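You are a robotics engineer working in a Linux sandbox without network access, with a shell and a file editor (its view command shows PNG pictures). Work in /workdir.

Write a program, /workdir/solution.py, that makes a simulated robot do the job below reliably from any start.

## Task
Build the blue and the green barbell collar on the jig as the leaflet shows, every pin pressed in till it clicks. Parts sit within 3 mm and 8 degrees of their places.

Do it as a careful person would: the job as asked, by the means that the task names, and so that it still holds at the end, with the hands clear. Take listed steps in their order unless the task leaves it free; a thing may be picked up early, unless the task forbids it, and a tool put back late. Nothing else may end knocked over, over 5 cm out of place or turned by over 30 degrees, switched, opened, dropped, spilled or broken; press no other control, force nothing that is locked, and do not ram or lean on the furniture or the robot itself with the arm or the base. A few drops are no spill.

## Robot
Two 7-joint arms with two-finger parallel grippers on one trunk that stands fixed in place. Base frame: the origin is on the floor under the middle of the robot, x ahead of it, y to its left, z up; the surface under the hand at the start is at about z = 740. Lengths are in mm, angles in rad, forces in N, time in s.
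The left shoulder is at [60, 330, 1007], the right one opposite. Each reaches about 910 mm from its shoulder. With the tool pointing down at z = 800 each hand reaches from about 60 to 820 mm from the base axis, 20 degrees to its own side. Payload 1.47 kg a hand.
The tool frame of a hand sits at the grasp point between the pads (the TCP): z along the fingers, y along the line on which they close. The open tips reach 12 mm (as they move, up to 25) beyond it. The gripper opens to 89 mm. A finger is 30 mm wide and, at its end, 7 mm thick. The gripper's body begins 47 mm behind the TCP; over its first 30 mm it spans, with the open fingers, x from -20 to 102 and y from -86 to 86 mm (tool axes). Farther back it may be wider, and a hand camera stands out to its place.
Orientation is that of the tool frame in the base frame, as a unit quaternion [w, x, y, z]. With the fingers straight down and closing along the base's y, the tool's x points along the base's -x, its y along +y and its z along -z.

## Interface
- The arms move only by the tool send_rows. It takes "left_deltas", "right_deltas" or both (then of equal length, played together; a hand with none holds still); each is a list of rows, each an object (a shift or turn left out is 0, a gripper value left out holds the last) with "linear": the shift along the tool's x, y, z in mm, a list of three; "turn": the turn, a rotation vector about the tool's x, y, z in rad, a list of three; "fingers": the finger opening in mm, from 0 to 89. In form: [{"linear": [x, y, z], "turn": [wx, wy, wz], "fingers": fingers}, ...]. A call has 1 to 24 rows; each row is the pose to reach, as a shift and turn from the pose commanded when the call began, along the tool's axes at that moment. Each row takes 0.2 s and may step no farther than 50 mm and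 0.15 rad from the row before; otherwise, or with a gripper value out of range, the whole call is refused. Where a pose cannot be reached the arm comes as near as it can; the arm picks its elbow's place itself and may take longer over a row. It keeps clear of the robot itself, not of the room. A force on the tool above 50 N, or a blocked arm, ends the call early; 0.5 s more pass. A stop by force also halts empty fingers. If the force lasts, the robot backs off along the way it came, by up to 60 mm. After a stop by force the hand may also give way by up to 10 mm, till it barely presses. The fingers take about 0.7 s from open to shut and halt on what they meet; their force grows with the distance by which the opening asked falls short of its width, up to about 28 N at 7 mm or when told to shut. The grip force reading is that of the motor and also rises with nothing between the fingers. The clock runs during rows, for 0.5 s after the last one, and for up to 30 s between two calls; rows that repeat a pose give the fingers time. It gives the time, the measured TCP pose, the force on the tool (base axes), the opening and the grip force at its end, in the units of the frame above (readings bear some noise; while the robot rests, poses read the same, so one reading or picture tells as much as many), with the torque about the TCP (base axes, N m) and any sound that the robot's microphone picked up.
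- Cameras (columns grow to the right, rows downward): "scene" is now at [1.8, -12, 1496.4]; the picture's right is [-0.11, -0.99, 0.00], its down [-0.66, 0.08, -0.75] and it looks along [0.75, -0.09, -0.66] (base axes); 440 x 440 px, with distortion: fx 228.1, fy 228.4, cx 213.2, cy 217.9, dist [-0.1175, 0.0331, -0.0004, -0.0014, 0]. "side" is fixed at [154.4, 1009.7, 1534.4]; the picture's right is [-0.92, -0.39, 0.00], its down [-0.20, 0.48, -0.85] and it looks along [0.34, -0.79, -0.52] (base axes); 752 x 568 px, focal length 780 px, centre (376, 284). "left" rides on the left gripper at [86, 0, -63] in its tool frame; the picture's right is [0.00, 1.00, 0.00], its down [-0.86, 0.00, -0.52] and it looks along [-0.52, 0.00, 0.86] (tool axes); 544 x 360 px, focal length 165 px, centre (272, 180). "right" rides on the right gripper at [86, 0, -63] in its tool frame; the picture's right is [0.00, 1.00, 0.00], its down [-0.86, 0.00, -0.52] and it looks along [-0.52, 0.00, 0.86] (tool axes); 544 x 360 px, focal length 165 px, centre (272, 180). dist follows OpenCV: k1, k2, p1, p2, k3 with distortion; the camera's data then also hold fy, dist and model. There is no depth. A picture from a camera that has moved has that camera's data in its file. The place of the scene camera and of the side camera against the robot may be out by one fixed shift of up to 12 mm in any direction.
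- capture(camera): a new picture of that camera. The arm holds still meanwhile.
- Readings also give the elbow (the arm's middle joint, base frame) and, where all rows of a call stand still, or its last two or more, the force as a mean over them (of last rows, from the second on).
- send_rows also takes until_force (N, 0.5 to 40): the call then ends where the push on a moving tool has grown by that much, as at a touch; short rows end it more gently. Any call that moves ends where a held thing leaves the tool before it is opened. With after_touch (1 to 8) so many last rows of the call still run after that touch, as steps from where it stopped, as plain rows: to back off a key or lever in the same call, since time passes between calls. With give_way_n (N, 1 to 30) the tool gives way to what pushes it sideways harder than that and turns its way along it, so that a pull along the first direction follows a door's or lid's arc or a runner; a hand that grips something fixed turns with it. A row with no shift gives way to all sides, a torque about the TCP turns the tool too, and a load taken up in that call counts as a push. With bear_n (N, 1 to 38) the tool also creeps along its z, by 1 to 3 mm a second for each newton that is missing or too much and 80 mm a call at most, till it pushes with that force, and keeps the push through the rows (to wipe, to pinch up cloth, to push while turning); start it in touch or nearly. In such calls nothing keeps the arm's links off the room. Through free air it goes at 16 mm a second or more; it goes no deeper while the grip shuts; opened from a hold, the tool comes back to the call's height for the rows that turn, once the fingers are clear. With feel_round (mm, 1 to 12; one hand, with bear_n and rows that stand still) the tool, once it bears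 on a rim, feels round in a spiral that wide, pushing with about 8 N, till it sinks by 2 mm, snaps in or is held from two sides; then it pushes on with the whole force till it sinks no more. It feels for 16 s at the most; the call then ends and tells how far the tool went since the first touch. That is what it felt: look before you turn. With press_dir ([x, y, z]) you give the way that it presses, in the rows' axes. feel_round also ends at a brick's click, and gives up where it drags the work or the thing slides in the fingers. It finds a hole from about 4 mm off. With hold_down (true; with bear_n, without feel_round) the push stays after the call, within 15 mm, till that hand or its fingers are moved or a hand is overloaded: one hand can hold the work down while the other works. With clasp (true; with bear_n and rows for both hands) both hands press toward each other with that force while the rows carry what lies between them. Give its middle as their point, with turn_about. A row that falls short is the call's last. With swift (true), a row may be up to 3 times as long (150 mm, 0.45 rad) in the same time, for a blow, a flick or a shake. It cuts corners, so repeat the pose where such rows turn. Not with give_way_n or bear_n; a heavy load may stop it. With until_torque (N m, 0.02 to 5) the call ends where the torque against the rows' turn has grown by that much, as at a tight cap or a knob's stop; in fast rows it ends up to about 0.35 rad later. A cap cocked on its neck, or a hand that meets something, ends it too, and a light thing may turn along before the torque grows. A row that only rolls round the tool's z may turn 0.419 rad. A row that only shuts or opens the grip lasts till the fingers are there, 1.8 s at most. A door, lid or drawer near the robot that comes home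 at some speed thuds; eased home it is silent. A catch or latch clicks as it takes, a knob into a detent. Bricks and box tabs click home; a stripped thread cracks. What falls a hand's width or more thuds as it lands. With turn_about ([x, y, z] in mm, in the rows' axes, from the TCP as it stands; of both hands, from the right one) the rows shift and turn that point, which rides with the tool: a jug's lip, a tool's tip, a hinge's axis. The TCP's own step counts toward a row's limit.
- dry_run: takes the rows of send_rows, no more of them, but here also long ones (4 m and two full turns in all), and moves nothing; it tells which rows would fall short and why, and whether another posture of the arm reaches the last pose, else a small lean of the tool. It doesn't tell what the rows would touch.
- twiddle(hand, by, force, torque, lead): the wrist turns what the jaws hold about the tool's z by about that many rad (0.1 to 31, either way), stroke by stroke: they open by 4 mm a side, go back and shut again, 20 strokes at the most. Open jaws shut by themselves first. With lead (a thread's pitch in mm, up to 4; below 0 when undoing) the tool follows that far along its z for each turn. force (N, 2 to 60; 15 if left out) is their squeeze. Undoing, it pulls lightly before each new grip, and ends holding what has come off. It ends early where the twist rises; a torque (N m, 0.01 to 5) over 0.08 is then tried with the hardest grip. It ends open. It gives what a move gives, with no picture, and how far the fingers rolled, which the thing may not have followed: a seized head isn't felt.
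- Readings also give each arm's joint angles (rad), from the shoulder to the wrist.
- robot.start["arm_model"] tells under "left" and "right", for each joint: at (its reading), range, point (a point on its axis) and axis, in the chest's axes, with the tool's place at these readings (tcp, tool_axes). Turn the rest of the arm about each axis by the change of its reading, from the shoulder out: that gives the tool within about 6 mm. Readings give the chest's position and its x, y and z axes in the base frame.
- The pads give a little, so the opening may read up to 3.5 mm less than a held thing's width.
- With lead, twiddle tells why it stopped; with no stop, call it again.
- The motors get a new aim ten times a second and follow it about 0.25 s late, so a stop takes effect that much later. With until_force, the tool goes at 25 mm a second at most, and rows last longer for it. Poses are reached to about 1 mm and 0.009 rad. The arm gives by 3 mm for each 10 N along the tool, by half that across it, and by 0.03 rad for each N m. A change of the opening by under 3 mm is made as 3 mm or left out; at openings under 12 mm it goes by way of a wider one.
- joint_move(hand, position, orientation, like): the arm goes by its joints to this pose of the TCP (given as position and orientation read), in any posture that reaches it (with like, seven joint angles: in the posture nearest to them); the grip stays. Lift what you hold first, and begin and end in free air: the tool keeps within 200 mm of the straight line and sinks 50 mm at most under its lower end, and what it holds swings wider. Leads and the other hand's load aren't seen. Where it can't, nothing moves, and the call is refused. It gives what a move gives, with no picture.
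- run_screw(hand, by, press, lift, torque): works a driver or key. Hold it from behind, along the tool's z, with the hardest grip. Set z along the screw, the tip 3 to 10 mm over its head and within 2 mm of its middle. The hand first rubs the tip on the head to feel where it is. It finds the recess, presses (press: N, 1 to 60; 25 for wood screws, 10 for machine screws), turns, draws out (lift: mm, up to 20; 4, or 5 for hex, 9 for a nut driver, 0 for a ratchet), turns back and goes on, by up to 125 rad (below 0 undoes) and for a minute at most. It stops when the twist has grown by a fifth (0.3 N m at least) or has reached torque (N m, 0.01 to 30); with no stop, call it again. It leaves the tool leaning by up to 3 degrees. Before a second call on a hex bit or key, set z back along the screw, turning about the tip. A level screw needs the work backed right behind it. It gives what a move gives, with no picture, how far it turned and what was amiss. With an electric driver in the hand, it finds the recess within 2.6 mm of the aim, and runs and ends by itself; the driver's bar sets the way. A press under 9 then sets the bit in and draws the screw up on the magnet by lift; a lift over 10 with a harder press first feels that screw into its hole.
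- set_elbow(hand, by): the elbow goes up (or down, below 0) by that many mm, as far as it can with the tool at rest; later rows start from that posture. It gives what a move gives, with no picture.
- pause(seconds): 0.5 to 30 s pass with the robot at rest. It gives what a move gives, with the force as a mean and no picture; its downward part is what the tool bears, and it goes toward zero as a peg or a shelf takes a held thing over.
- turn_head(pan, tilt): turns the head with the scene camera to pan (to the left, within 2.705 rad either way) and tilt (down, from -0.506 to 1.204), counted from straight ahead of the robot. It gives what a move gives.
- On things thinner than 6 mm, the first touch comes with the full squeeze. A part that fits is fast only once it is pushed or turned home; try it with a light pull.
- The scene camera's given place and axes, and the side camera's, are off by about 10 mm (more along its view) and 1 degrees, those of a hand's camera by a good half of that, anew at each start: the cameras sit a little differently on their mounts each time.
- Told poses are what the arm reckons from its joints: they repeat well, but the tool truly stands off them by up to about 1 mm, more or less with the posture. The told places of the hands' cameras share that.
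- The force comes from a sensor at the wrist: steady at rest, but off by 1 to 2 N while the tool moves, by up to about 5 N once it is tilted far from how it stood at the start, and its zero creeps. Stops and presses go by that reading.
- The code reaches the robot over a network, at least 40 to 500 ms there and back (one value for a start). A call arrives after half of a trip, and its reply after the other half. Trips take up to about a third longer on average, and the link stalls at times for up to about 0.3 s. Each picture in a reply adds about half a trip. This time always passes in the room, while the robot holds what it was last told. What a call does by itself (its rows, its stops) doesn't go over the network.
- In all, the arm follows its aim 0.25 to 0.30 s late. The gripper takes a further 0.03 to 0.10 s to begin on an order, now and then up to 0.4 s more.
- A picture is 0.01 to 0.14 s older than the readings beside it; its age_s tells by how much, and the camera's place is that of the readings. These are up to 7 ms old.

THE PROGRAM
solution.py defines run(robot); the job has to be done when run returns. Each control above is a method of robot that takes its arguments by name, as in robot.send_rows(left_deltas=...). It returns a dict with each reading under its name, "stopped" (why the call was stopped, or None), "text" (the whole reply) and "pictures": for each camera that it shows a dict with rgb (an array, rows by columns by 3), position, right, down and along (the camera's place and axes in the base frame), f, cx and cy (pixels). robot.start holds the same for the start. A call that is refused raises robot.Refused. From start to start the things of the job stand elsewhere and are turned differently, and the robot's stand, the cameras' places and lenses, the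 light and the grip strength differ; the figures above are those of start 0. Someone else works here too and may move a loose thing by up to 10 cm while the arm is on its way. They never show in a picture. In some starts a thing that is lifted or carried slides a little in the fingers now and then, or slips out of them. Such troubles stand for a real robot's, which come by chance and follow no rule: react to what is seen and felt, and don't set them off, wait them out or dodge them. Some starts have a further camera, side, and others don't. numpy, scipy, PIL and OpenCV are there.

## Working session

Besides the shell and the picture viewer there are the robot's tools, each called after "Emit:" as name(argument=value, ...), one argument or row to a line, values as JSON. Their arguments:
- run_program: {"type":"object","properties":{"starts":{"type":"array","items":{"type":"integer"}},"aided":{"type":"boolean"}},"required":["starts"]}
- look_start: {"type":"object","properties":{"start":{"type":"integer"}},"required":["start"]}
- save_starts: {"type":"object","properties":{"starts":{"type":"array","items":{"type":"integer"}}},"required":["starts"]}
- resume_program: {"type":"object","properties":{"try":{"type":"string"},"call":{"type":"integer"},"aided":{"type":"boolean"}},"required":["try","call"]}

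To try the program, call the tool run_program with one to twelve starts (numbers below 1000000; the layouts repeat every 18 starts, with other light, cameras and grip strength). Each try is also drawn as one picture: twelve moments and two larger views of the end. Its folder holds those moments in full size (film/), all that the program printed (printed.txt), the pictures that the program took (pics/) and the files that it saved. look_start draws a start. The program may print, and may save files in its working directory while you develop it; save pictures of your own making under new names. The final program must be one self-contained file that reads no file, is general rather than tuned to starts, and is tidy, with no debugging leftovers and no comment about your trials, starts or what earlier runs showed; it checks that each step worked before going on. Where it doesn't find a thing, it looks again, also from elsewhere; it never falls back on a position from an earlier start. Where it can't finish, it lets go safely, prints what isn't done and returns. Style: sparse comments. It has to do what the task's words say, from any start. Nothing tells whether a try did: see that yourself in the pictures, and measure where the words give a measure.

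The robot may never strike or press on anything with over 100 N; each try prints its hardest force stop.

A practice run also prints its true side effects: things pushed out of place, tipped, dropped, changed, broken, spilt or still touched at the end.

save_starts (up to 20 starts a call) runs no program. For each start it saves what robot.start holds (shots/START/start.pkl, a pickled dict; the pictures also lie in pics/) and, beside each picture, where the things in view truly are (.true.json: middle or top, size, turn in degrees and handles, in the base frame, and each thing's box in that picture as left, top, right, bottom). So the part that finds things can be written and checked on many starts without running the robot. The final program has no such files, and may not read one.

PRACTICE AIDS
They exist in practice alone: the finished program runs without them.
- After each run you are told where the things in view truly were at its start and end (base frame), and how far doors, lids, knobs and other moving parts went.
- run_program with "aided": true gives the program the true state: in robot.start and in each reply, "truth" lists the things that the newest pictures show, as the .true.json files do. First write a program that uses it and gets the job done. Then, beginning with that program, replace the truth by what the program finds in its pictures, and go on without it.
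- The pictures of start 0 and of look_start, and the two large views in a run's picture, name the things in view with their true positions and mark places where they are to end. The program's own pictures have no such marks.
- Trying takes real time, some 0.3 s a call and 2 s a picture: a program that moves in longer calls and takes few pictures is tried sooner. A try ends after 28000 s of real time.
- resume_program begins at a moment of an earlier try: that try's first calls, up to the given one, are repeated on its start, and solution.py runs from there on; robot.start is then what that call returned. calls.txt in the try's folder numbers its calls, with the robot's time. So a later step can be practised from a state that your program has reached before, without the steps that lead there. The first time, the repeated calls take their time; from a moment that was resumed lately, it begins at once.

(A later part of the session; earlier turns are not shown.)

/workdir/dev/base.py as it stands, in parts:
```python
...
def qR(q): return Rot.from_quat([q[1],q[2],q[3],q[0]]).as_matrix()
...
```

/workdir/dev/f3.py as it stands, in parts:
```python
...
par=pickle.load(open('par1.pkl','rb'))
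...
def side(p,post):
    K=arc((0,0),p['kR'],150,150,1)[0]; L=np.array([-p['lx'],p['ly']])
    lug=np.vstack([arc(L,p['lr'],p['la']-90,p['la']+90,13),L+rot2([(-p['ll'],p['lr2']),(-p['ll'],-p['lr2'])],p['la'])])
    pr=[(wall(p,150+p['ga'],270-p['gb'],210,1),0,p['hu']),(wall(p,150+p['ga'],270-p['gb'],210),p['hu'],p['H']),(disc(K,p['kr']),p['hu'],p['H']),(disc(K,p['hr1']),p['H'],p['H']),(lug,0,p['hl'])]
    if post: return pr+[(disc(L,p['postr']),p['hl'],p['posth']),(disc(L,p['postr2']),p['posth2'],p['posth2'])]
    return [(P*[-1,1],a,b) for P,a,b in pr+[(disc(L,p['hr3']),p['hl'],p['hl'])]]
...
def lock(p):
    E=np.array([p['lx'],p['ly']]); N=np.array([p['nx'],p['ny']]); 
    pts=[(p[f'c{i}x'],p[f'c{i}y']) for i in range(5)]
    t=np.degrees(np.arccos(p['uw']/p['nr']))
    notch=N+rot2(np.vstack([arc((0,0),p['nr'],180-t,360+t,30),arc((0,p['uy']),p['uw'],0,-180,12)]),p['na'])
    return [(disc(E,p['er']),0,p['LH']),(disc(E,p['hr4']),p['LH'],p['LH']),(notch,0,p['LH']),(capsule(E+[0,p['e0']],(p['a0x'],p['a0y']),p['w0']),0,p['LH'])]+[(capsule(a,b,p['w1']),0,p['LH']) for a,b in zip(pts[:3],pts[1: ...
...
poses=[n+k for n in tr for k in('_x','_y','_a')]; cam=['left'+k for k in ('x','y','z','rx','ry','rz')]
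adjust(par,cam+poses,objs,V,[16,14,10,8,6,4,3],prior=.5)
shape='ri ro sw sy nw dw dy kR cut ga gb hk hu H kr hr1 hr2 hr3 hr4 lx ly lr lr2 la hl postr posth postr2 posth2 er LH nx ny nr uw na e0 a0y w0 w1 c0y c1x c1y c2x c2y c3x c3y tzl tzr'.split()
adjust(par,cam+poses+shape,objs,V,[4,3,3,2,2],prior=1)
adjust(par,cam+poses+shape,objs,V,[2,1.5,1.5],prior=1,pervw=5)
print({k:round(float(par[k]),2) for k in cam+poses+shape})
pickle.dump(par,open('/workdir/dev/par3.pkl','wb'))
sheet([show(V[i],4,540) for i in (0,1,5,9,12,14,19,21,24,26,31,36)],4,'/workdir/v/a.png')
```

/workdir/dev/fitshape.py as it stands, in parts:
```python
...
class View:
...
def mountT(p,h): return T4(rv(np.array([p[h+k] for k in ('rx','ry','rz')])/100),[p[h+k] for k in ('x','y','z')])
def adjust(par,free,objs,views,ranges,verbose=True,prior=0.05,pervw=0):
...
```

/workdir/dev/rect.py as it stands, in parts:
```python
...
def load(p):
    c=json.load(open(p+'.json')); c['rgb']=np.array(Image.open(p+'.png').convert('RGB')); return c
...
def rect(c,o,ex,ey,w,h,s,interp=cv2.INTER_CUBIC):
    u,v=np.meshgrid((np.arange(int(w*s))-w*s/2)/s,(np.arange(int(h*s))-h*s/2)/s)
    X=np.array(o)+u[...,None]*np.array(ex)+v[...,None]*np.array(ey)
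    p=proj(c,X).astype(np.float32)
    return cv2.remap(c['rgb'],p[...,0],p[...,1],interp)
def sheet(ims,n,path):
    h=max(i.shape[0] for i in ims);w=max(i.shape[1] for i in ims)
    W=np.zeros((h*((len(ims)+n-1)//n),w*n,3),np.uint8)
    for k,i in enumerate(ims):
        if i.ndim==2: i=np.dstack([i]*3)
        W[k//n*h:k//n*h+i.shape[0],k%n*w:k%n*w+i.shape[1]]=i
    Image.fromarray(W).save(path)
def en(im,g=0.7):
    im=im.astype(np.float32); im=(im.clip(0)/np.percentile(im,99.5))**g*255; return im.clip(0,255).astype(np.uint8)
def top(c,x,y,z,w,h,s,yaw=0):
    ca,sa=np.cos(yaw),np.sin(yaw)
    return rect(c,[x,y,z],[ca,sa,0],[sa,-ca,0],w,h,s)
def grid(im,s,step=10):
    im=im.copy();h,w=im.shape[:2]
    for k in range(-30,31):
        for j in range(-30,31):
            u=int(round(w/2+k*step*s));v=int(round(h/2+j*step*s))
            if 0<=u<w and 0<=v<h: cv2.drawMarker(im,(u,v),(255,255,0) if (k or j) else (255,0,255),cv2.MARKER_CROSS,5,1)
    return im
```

View /workdir/v/a.png

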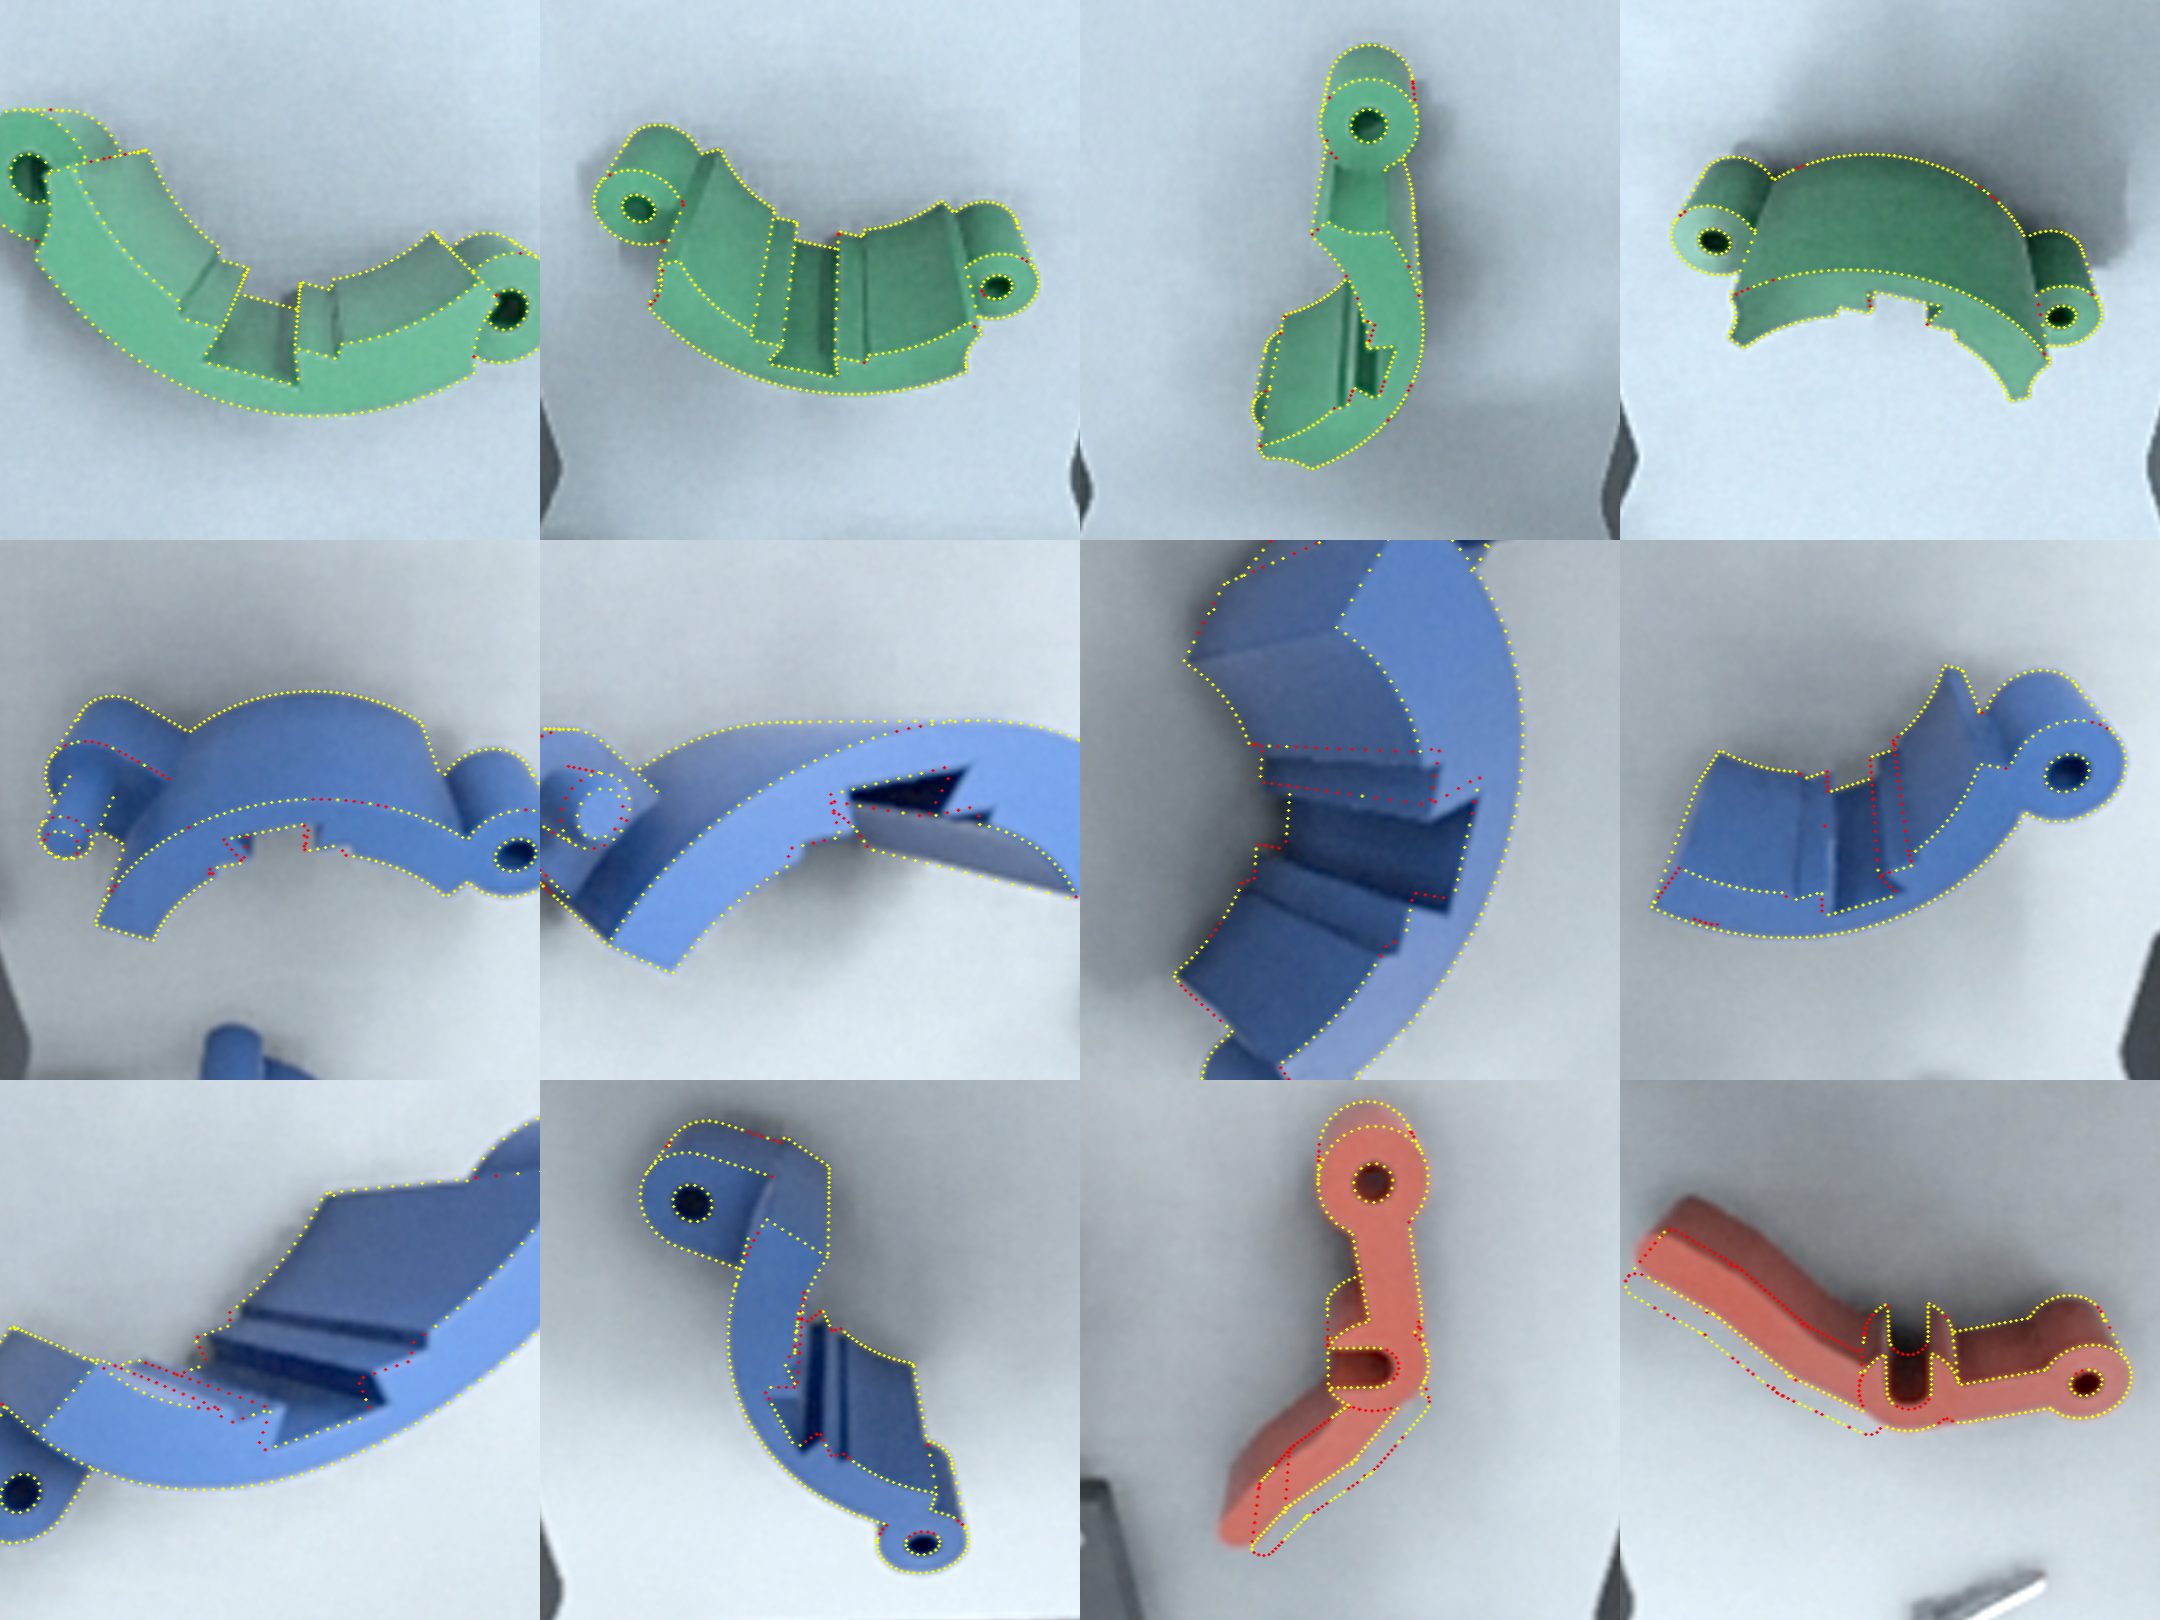

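```bash
cd /workdir; python3 - <<'E'
s=open('dev/f3.py').read()
s=s.replace("210,1)","p['sa'],1)").replace("270-p['gb'],210)","270-p['gb'],p['sa'])")
s=s.replace("N=np.array([p['nx'],p['ny']])","N=np.array([p['nx'],p['ly']])")
s=s.replace("adjust(par,cam+poses,objs,V,[16,14,10,8,6,4,3],prior=.5)","par=pickle.load(open('par3.pkl','rb')); par.update(sa=207.5,w1=4.5,c0x=-21,c0y=-50,c1x=-36,c1y=-41.5,c2x=-48,c2y=-27.5,c3x=-57,c3y=-20,a0x=-12,a0y=-50)\nadjust(par,poses,objs,V,[5,4],prior=.5)")
s=s.replace("shape='ri","shape='sa uy ri").replace(" nx ny "," nx ").replace("dev/par3.pkl','wb'","dev/par4.pkl','wb'")
s=s.replace("(0,1,5,9,12,14,19,21,24,26,31,36)","(12,19,21,24,30,31,36,37)")
s=s.replace("pickle.dump(","print(np.round([v.d for v in V],1).T)\npickle.dump(")
s=s.replace("[2,1.5,1.5],prior=1,pervw=5","[3,2,2,1.5,1.5,1.5],prior=1,pervw=5")
open('dev/f4.py','w').write(s)
E
cd dev; time python3 f4.py | tail -9
```

```text
[[-0.   0.   0.2  0.1  0.2 -0.2 -0.3  0.  -0.1 -0.1 -0.1  0.2 -0.2 -0.3
   0.7 -0.2  0.2 -0.4  0.2  0.   0.8 -0.5  0.5 -0.1  0.4 -0.2 -0.1 -0.3
  -0.6 -0.  -0.1 -0.5 -0.  -0.6 -0.   0.3  0.6 -0.1  0.1  0.4]
 [-0.3 -0.  -0.2 -0.2  0.1 -0.5  0.2  0.1  0.3  0.4  0.5 -0.3  0.7 -0.2
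  -0.7  0.2  0.1 -0.1  0.4 -0.5 -0.4  0.4 -0.9 -0.1  0.2  0.3  0.2  0.
   0.7 -0.3  0.2  0.4  0.3  0.3 -0.1 -0.3 -0.2 -0.5  0.2 -0.1]
 [-0.2 -0.   0.1 -0.2  0.1  0.2 -0.2  0.1 -0.1  0.1 -0.   0.1  0.2 -0.
   0.8  0.3  0.5  0.1  0.7  0.4  0.2 -0.6  0.1 -0.4  0.  -0.5 -0.1 -0.2
  -0.7 -0.2 -0.1 -0.4 -0.  -0.4 -0.1 -0.1  0.3  0.1  0.4 -0.1]]
real	0m18.288s
user	0m20.406s
sys	0m0.314s
```

View /workdir/v/a.png

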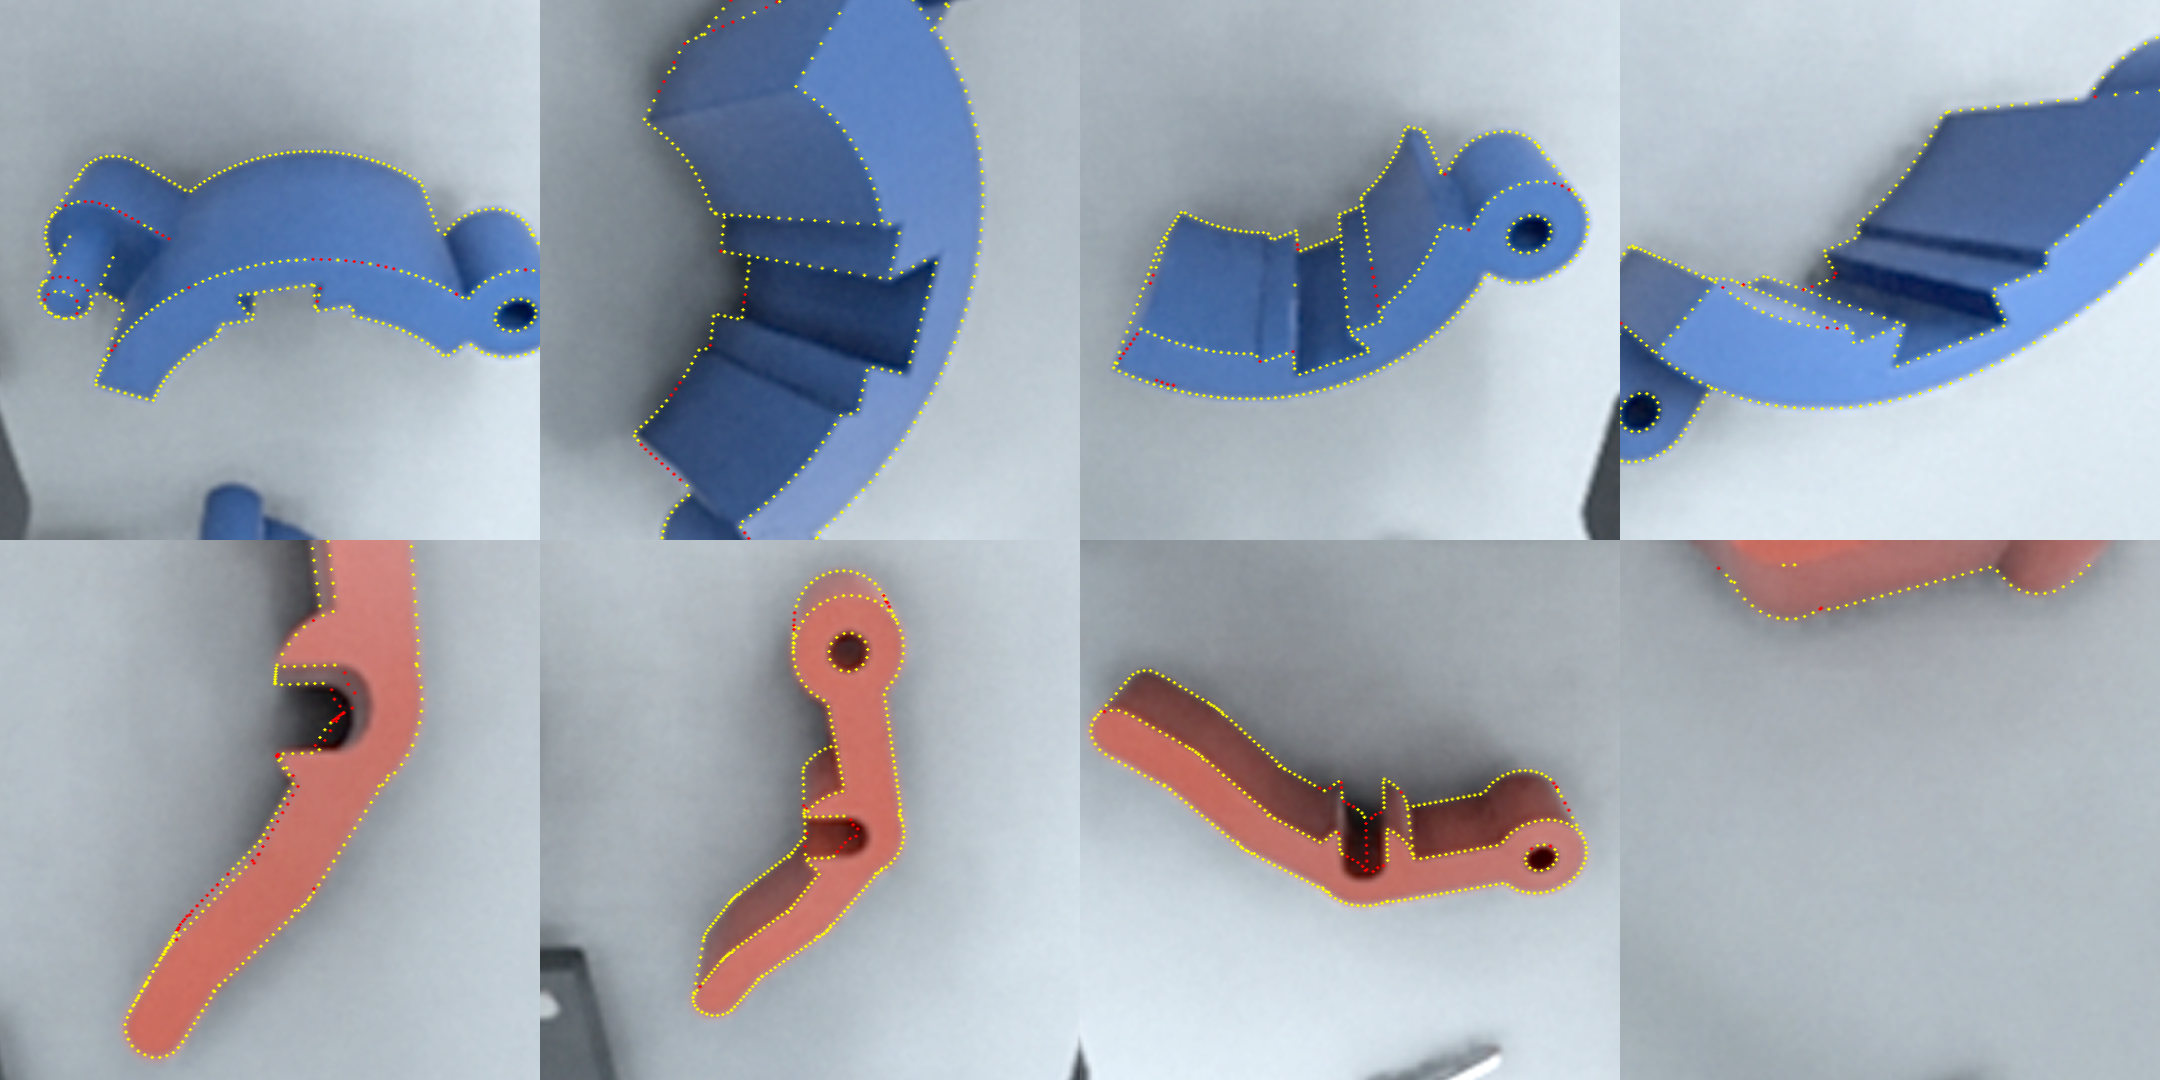

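```bash
cd /workdir/dev; python3 - <<'E'
import pickle
p=pickle.load(open('par4.pkl','rb'))
print({k:round(float(p[k]),2) for k in 'sa uy ri ro sw sy nw dw dy kR cut ga gb hk hu H kr hr1 hr2 hr3 hr4 lx ly lr lr2 la hl postr posth postr2 posth2 er LH nx nr uw na e0 a0x a0y w0 w1 c0x c0y c1x c1y c2x c2y c3x c3y tzl tzr leftx lefty leftz leftrx leftry leftrz'.split()})
from fitshape import *
S4=pickle.load(open('/workdir/runs/004_start0/shots.pkl','rb'));S=pickle.load(open('/workdir/runs/005_start0/shots.pkl','rb'))
def cal(r,h='right'):
    v=View(h,r); C=v.told@mountT(p,h); return dict(rgb=v.rgb,position=C[:3,3],right=C[:3,0],down=C[:3,1],along=C[:3,2],f=v.f,cx=v.c[0],cy=v.c[1])
c=cal(S4[11][2])
a=grid(en(top(c,441,-53,745.5,60,40,12,np.radians(41))),12,5)
b=grid(en(rect(c,[483.4,-72,762],[0,-1,0],[0,0,-1],40,50,12),.5),12,5)
c2=cal(S[20][2]); d=grid(en(rect(c2,[491.5,-26,762],[0,1,0],[0,0,-1],40,50,12),.4),12,5)
c3=cal(S[27][2]); e=grid(en(top(c3,629,-73,749,60,40,12,-np.pi/2)),12,5)
c4=cal(S4[9][2]); f=grid(en(top(c4,487,20,780.5,40,24,12,-np.pi/2),.4),12,5)
c5=cal(S[26][2]); g=grid(en(rect(c5,[629.4,-73,753],[0,-1,0],[0,0,-1],60,24,12)),12,5)
sheet([a,b,d,e,f,g],3,'/workdir/v/a.png')
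import glob
from base import qR
o=[]
for f in glob.glob('/workdir/shots/*/start.pkl'):
  d=pickle.load(open(f,'rb'))
  for h in ('left','right'):
    c=d['pictures'][h];R=qR(d[h+'_orientation']); o.append(np.r_[R.T@(c['position']-d[h+'_position']),R.T@c['along'],R.T@c['right']])
o=np.array(o);print(np.round(o.mean(0),4),np.round(o.std(0),4)); print(np.round(o[::2].mean(0),3),np.round(o[1::2].mean(0),3))
E
```

```text
{'sa': 206.83, 'uy': 0.0, 'ri': 29.05, 'ro': 38.86, 'sw': 10.56, 'sy': 29.07, 'nw': 4.82, 'dw': 6.62, 'dy': 33.98, 'kR': 41.93, 'cut': 9.28, 'ga': 1.21, 'gb': 5.21, 'hk': 19.47, 'hu': 20.39, 'H': 39.45, 'kr': 8.41, 'hr1': 3.12, 'hr2': 3.09, 'hr3': 3.15, 'hr4': 3.02, 'lx': 16.71, 'ly': -45.98, 'lr': 8.38, 'lr2': 8.89, 'la': 250.35, 'hl': 19.31, 'postr': 4.05, 'posth': 35.9, 'postr2': 2.62, 'posth2': 37.73, 'er': 8.53, 'LH': 19.48, 'nx': -16.9, 'nr': 9.54, 'uw': 4.44, 'na': -1.16, 'e0': 0.04, 'a0x': -12.0, 'a0y': -50.24, 'w0': 4.57, 'w1': 4.56, 'c0x': -21.0, 'c0y': -48.29, 'c1x': -35.78, 'c1y': -37.39, 'c2x': -47.25, 'c2y': -23.35, 'c3x': -56.49, 'c3y': -16.25, 'tzl': 737.36, 'tzr': 740.21, 'leftx': 1.09, 'lefty': 2.62, 'leftz': 9.45, 'leftrx': -0.84, 'leftry': 0.48, 'leftrz': 1.59}
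[ 8.61446e+01 -3.96000e-02 -6.26936e+01 -5.17200e-01 -1.00000e-04
  8.55800e-01  1.00000e-04  1.00000e+00  1.00000e-04] [0.4157 0.4746 0.5678 0.0009 0.0009 0.0006 0.001  0.     0.0009]
[ 8.6178e+01  7.0000e-03 -6.3228e+01 -5.1700e-01 -0.0000e+00  8.5600e-01
 -0.0000e+00  1.0000e+00  0.0000e+00] [ 86.111  -0.087 -62.16   -0.517   0.      0.856   0.      1.      0.   ]
```

View /workdir/v/a.png

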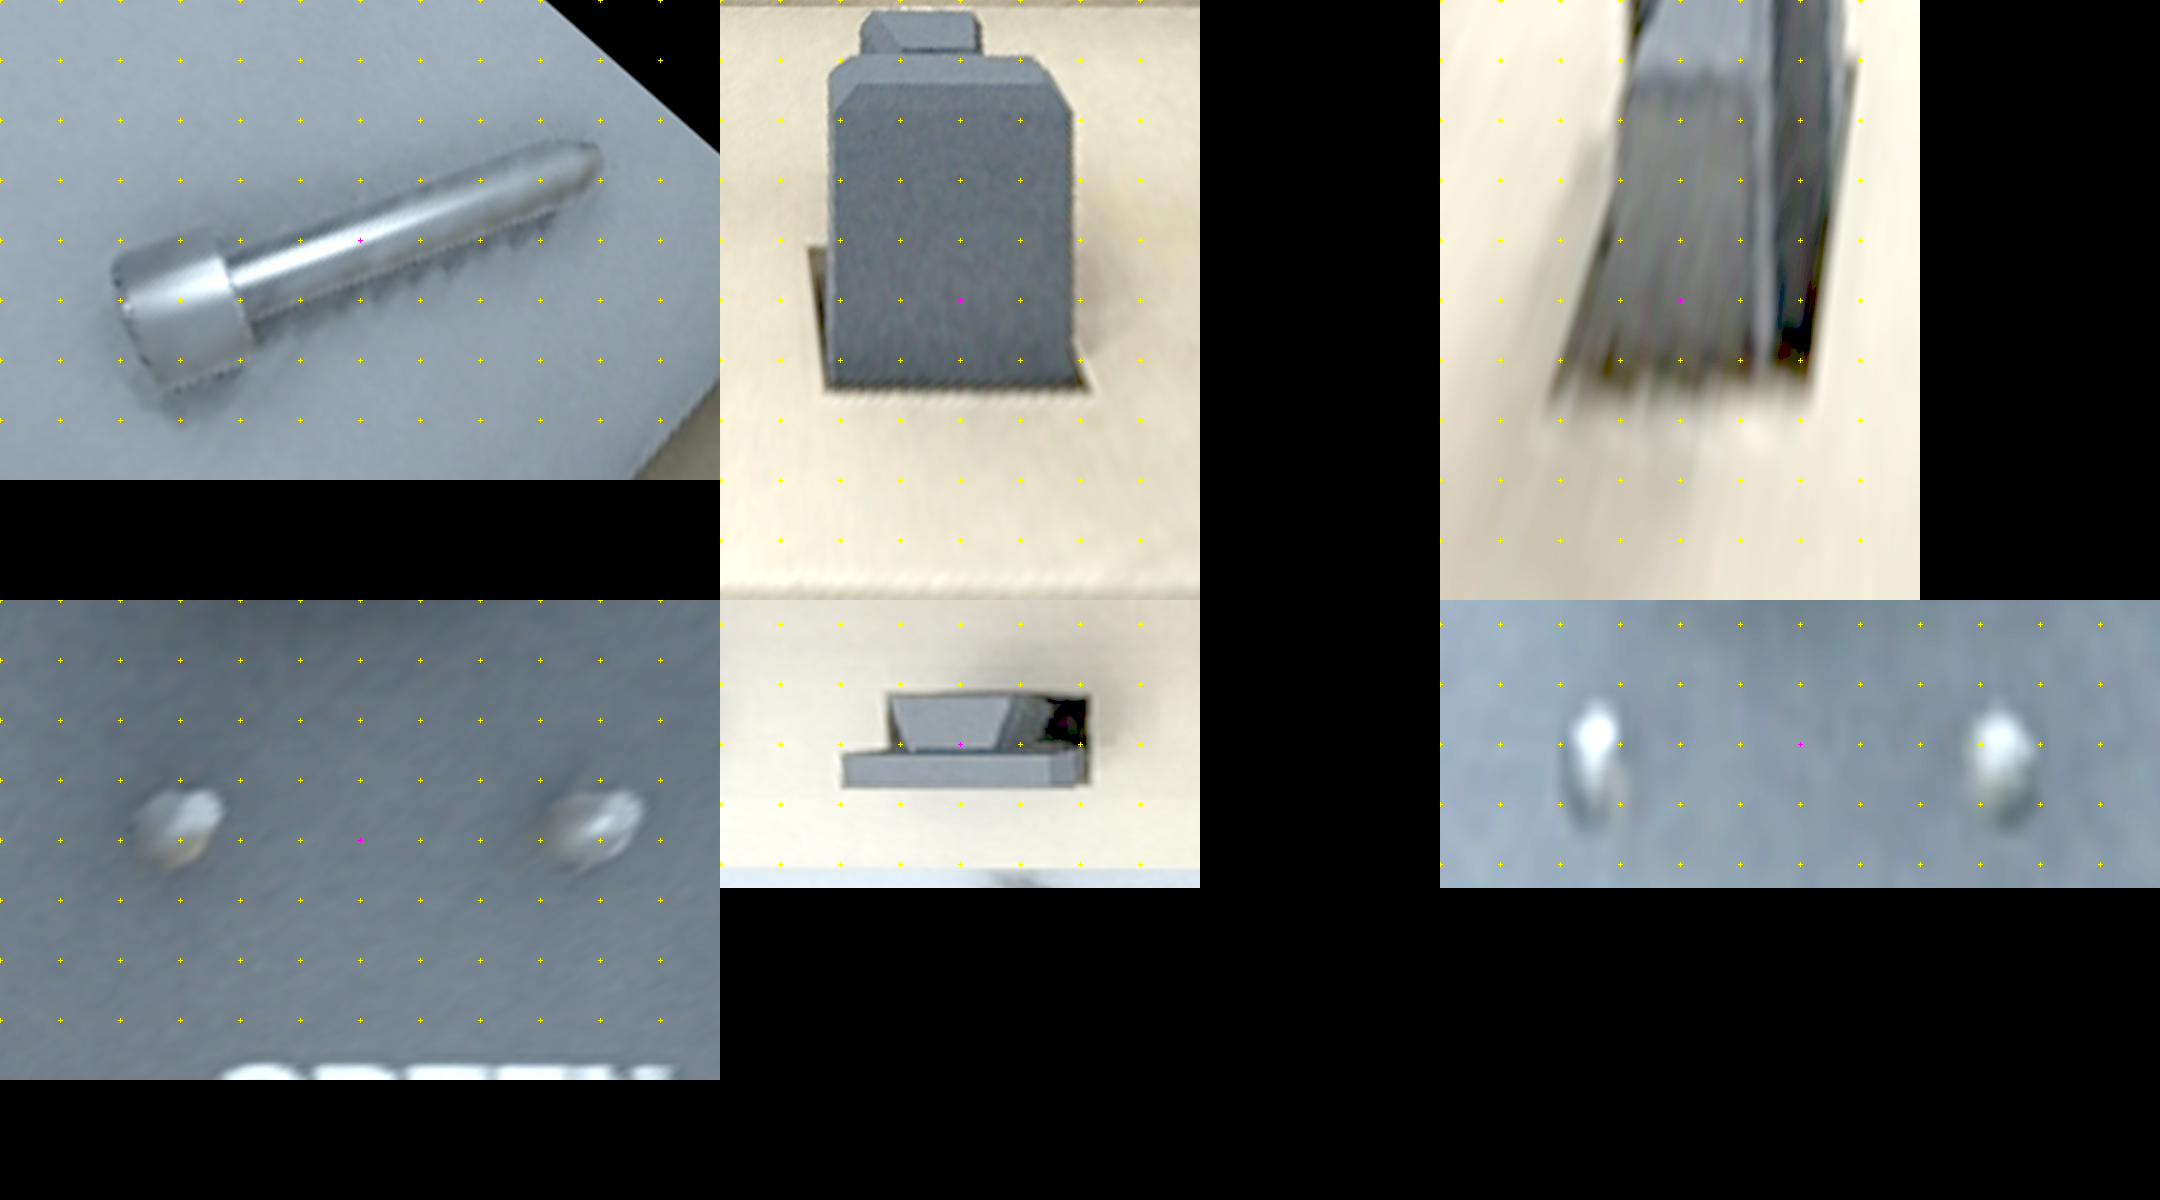

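```bash
cd /workdir
python3 - <<'E'
import sys,pickle,glob; sys.path.insert(0,'dev')
from rect import *
ims=[]
for s in (0,1,2,4,7,11,13,15,17):
    T=[t for f in glob.glob(f'shots/{s}/pics/*.true.json') for t in json.load(open(f))['things'] if t['name']=='rubber pad']
    ys=[t['centre'][1] for t in T]; x=T[0]['centre'][0]+188; y=(min(ys)+max(ys))/2
    c=load(f'shots/{s}/pics/000_'+('left' if s%2 else 'right'))
    ims.append(grid(en(top(c,x,y,745,1100,700,.62,-np.pi/2)),.62,100))
sheet(ims,3,'v/a.png')
E
```

```text
(no output)
```

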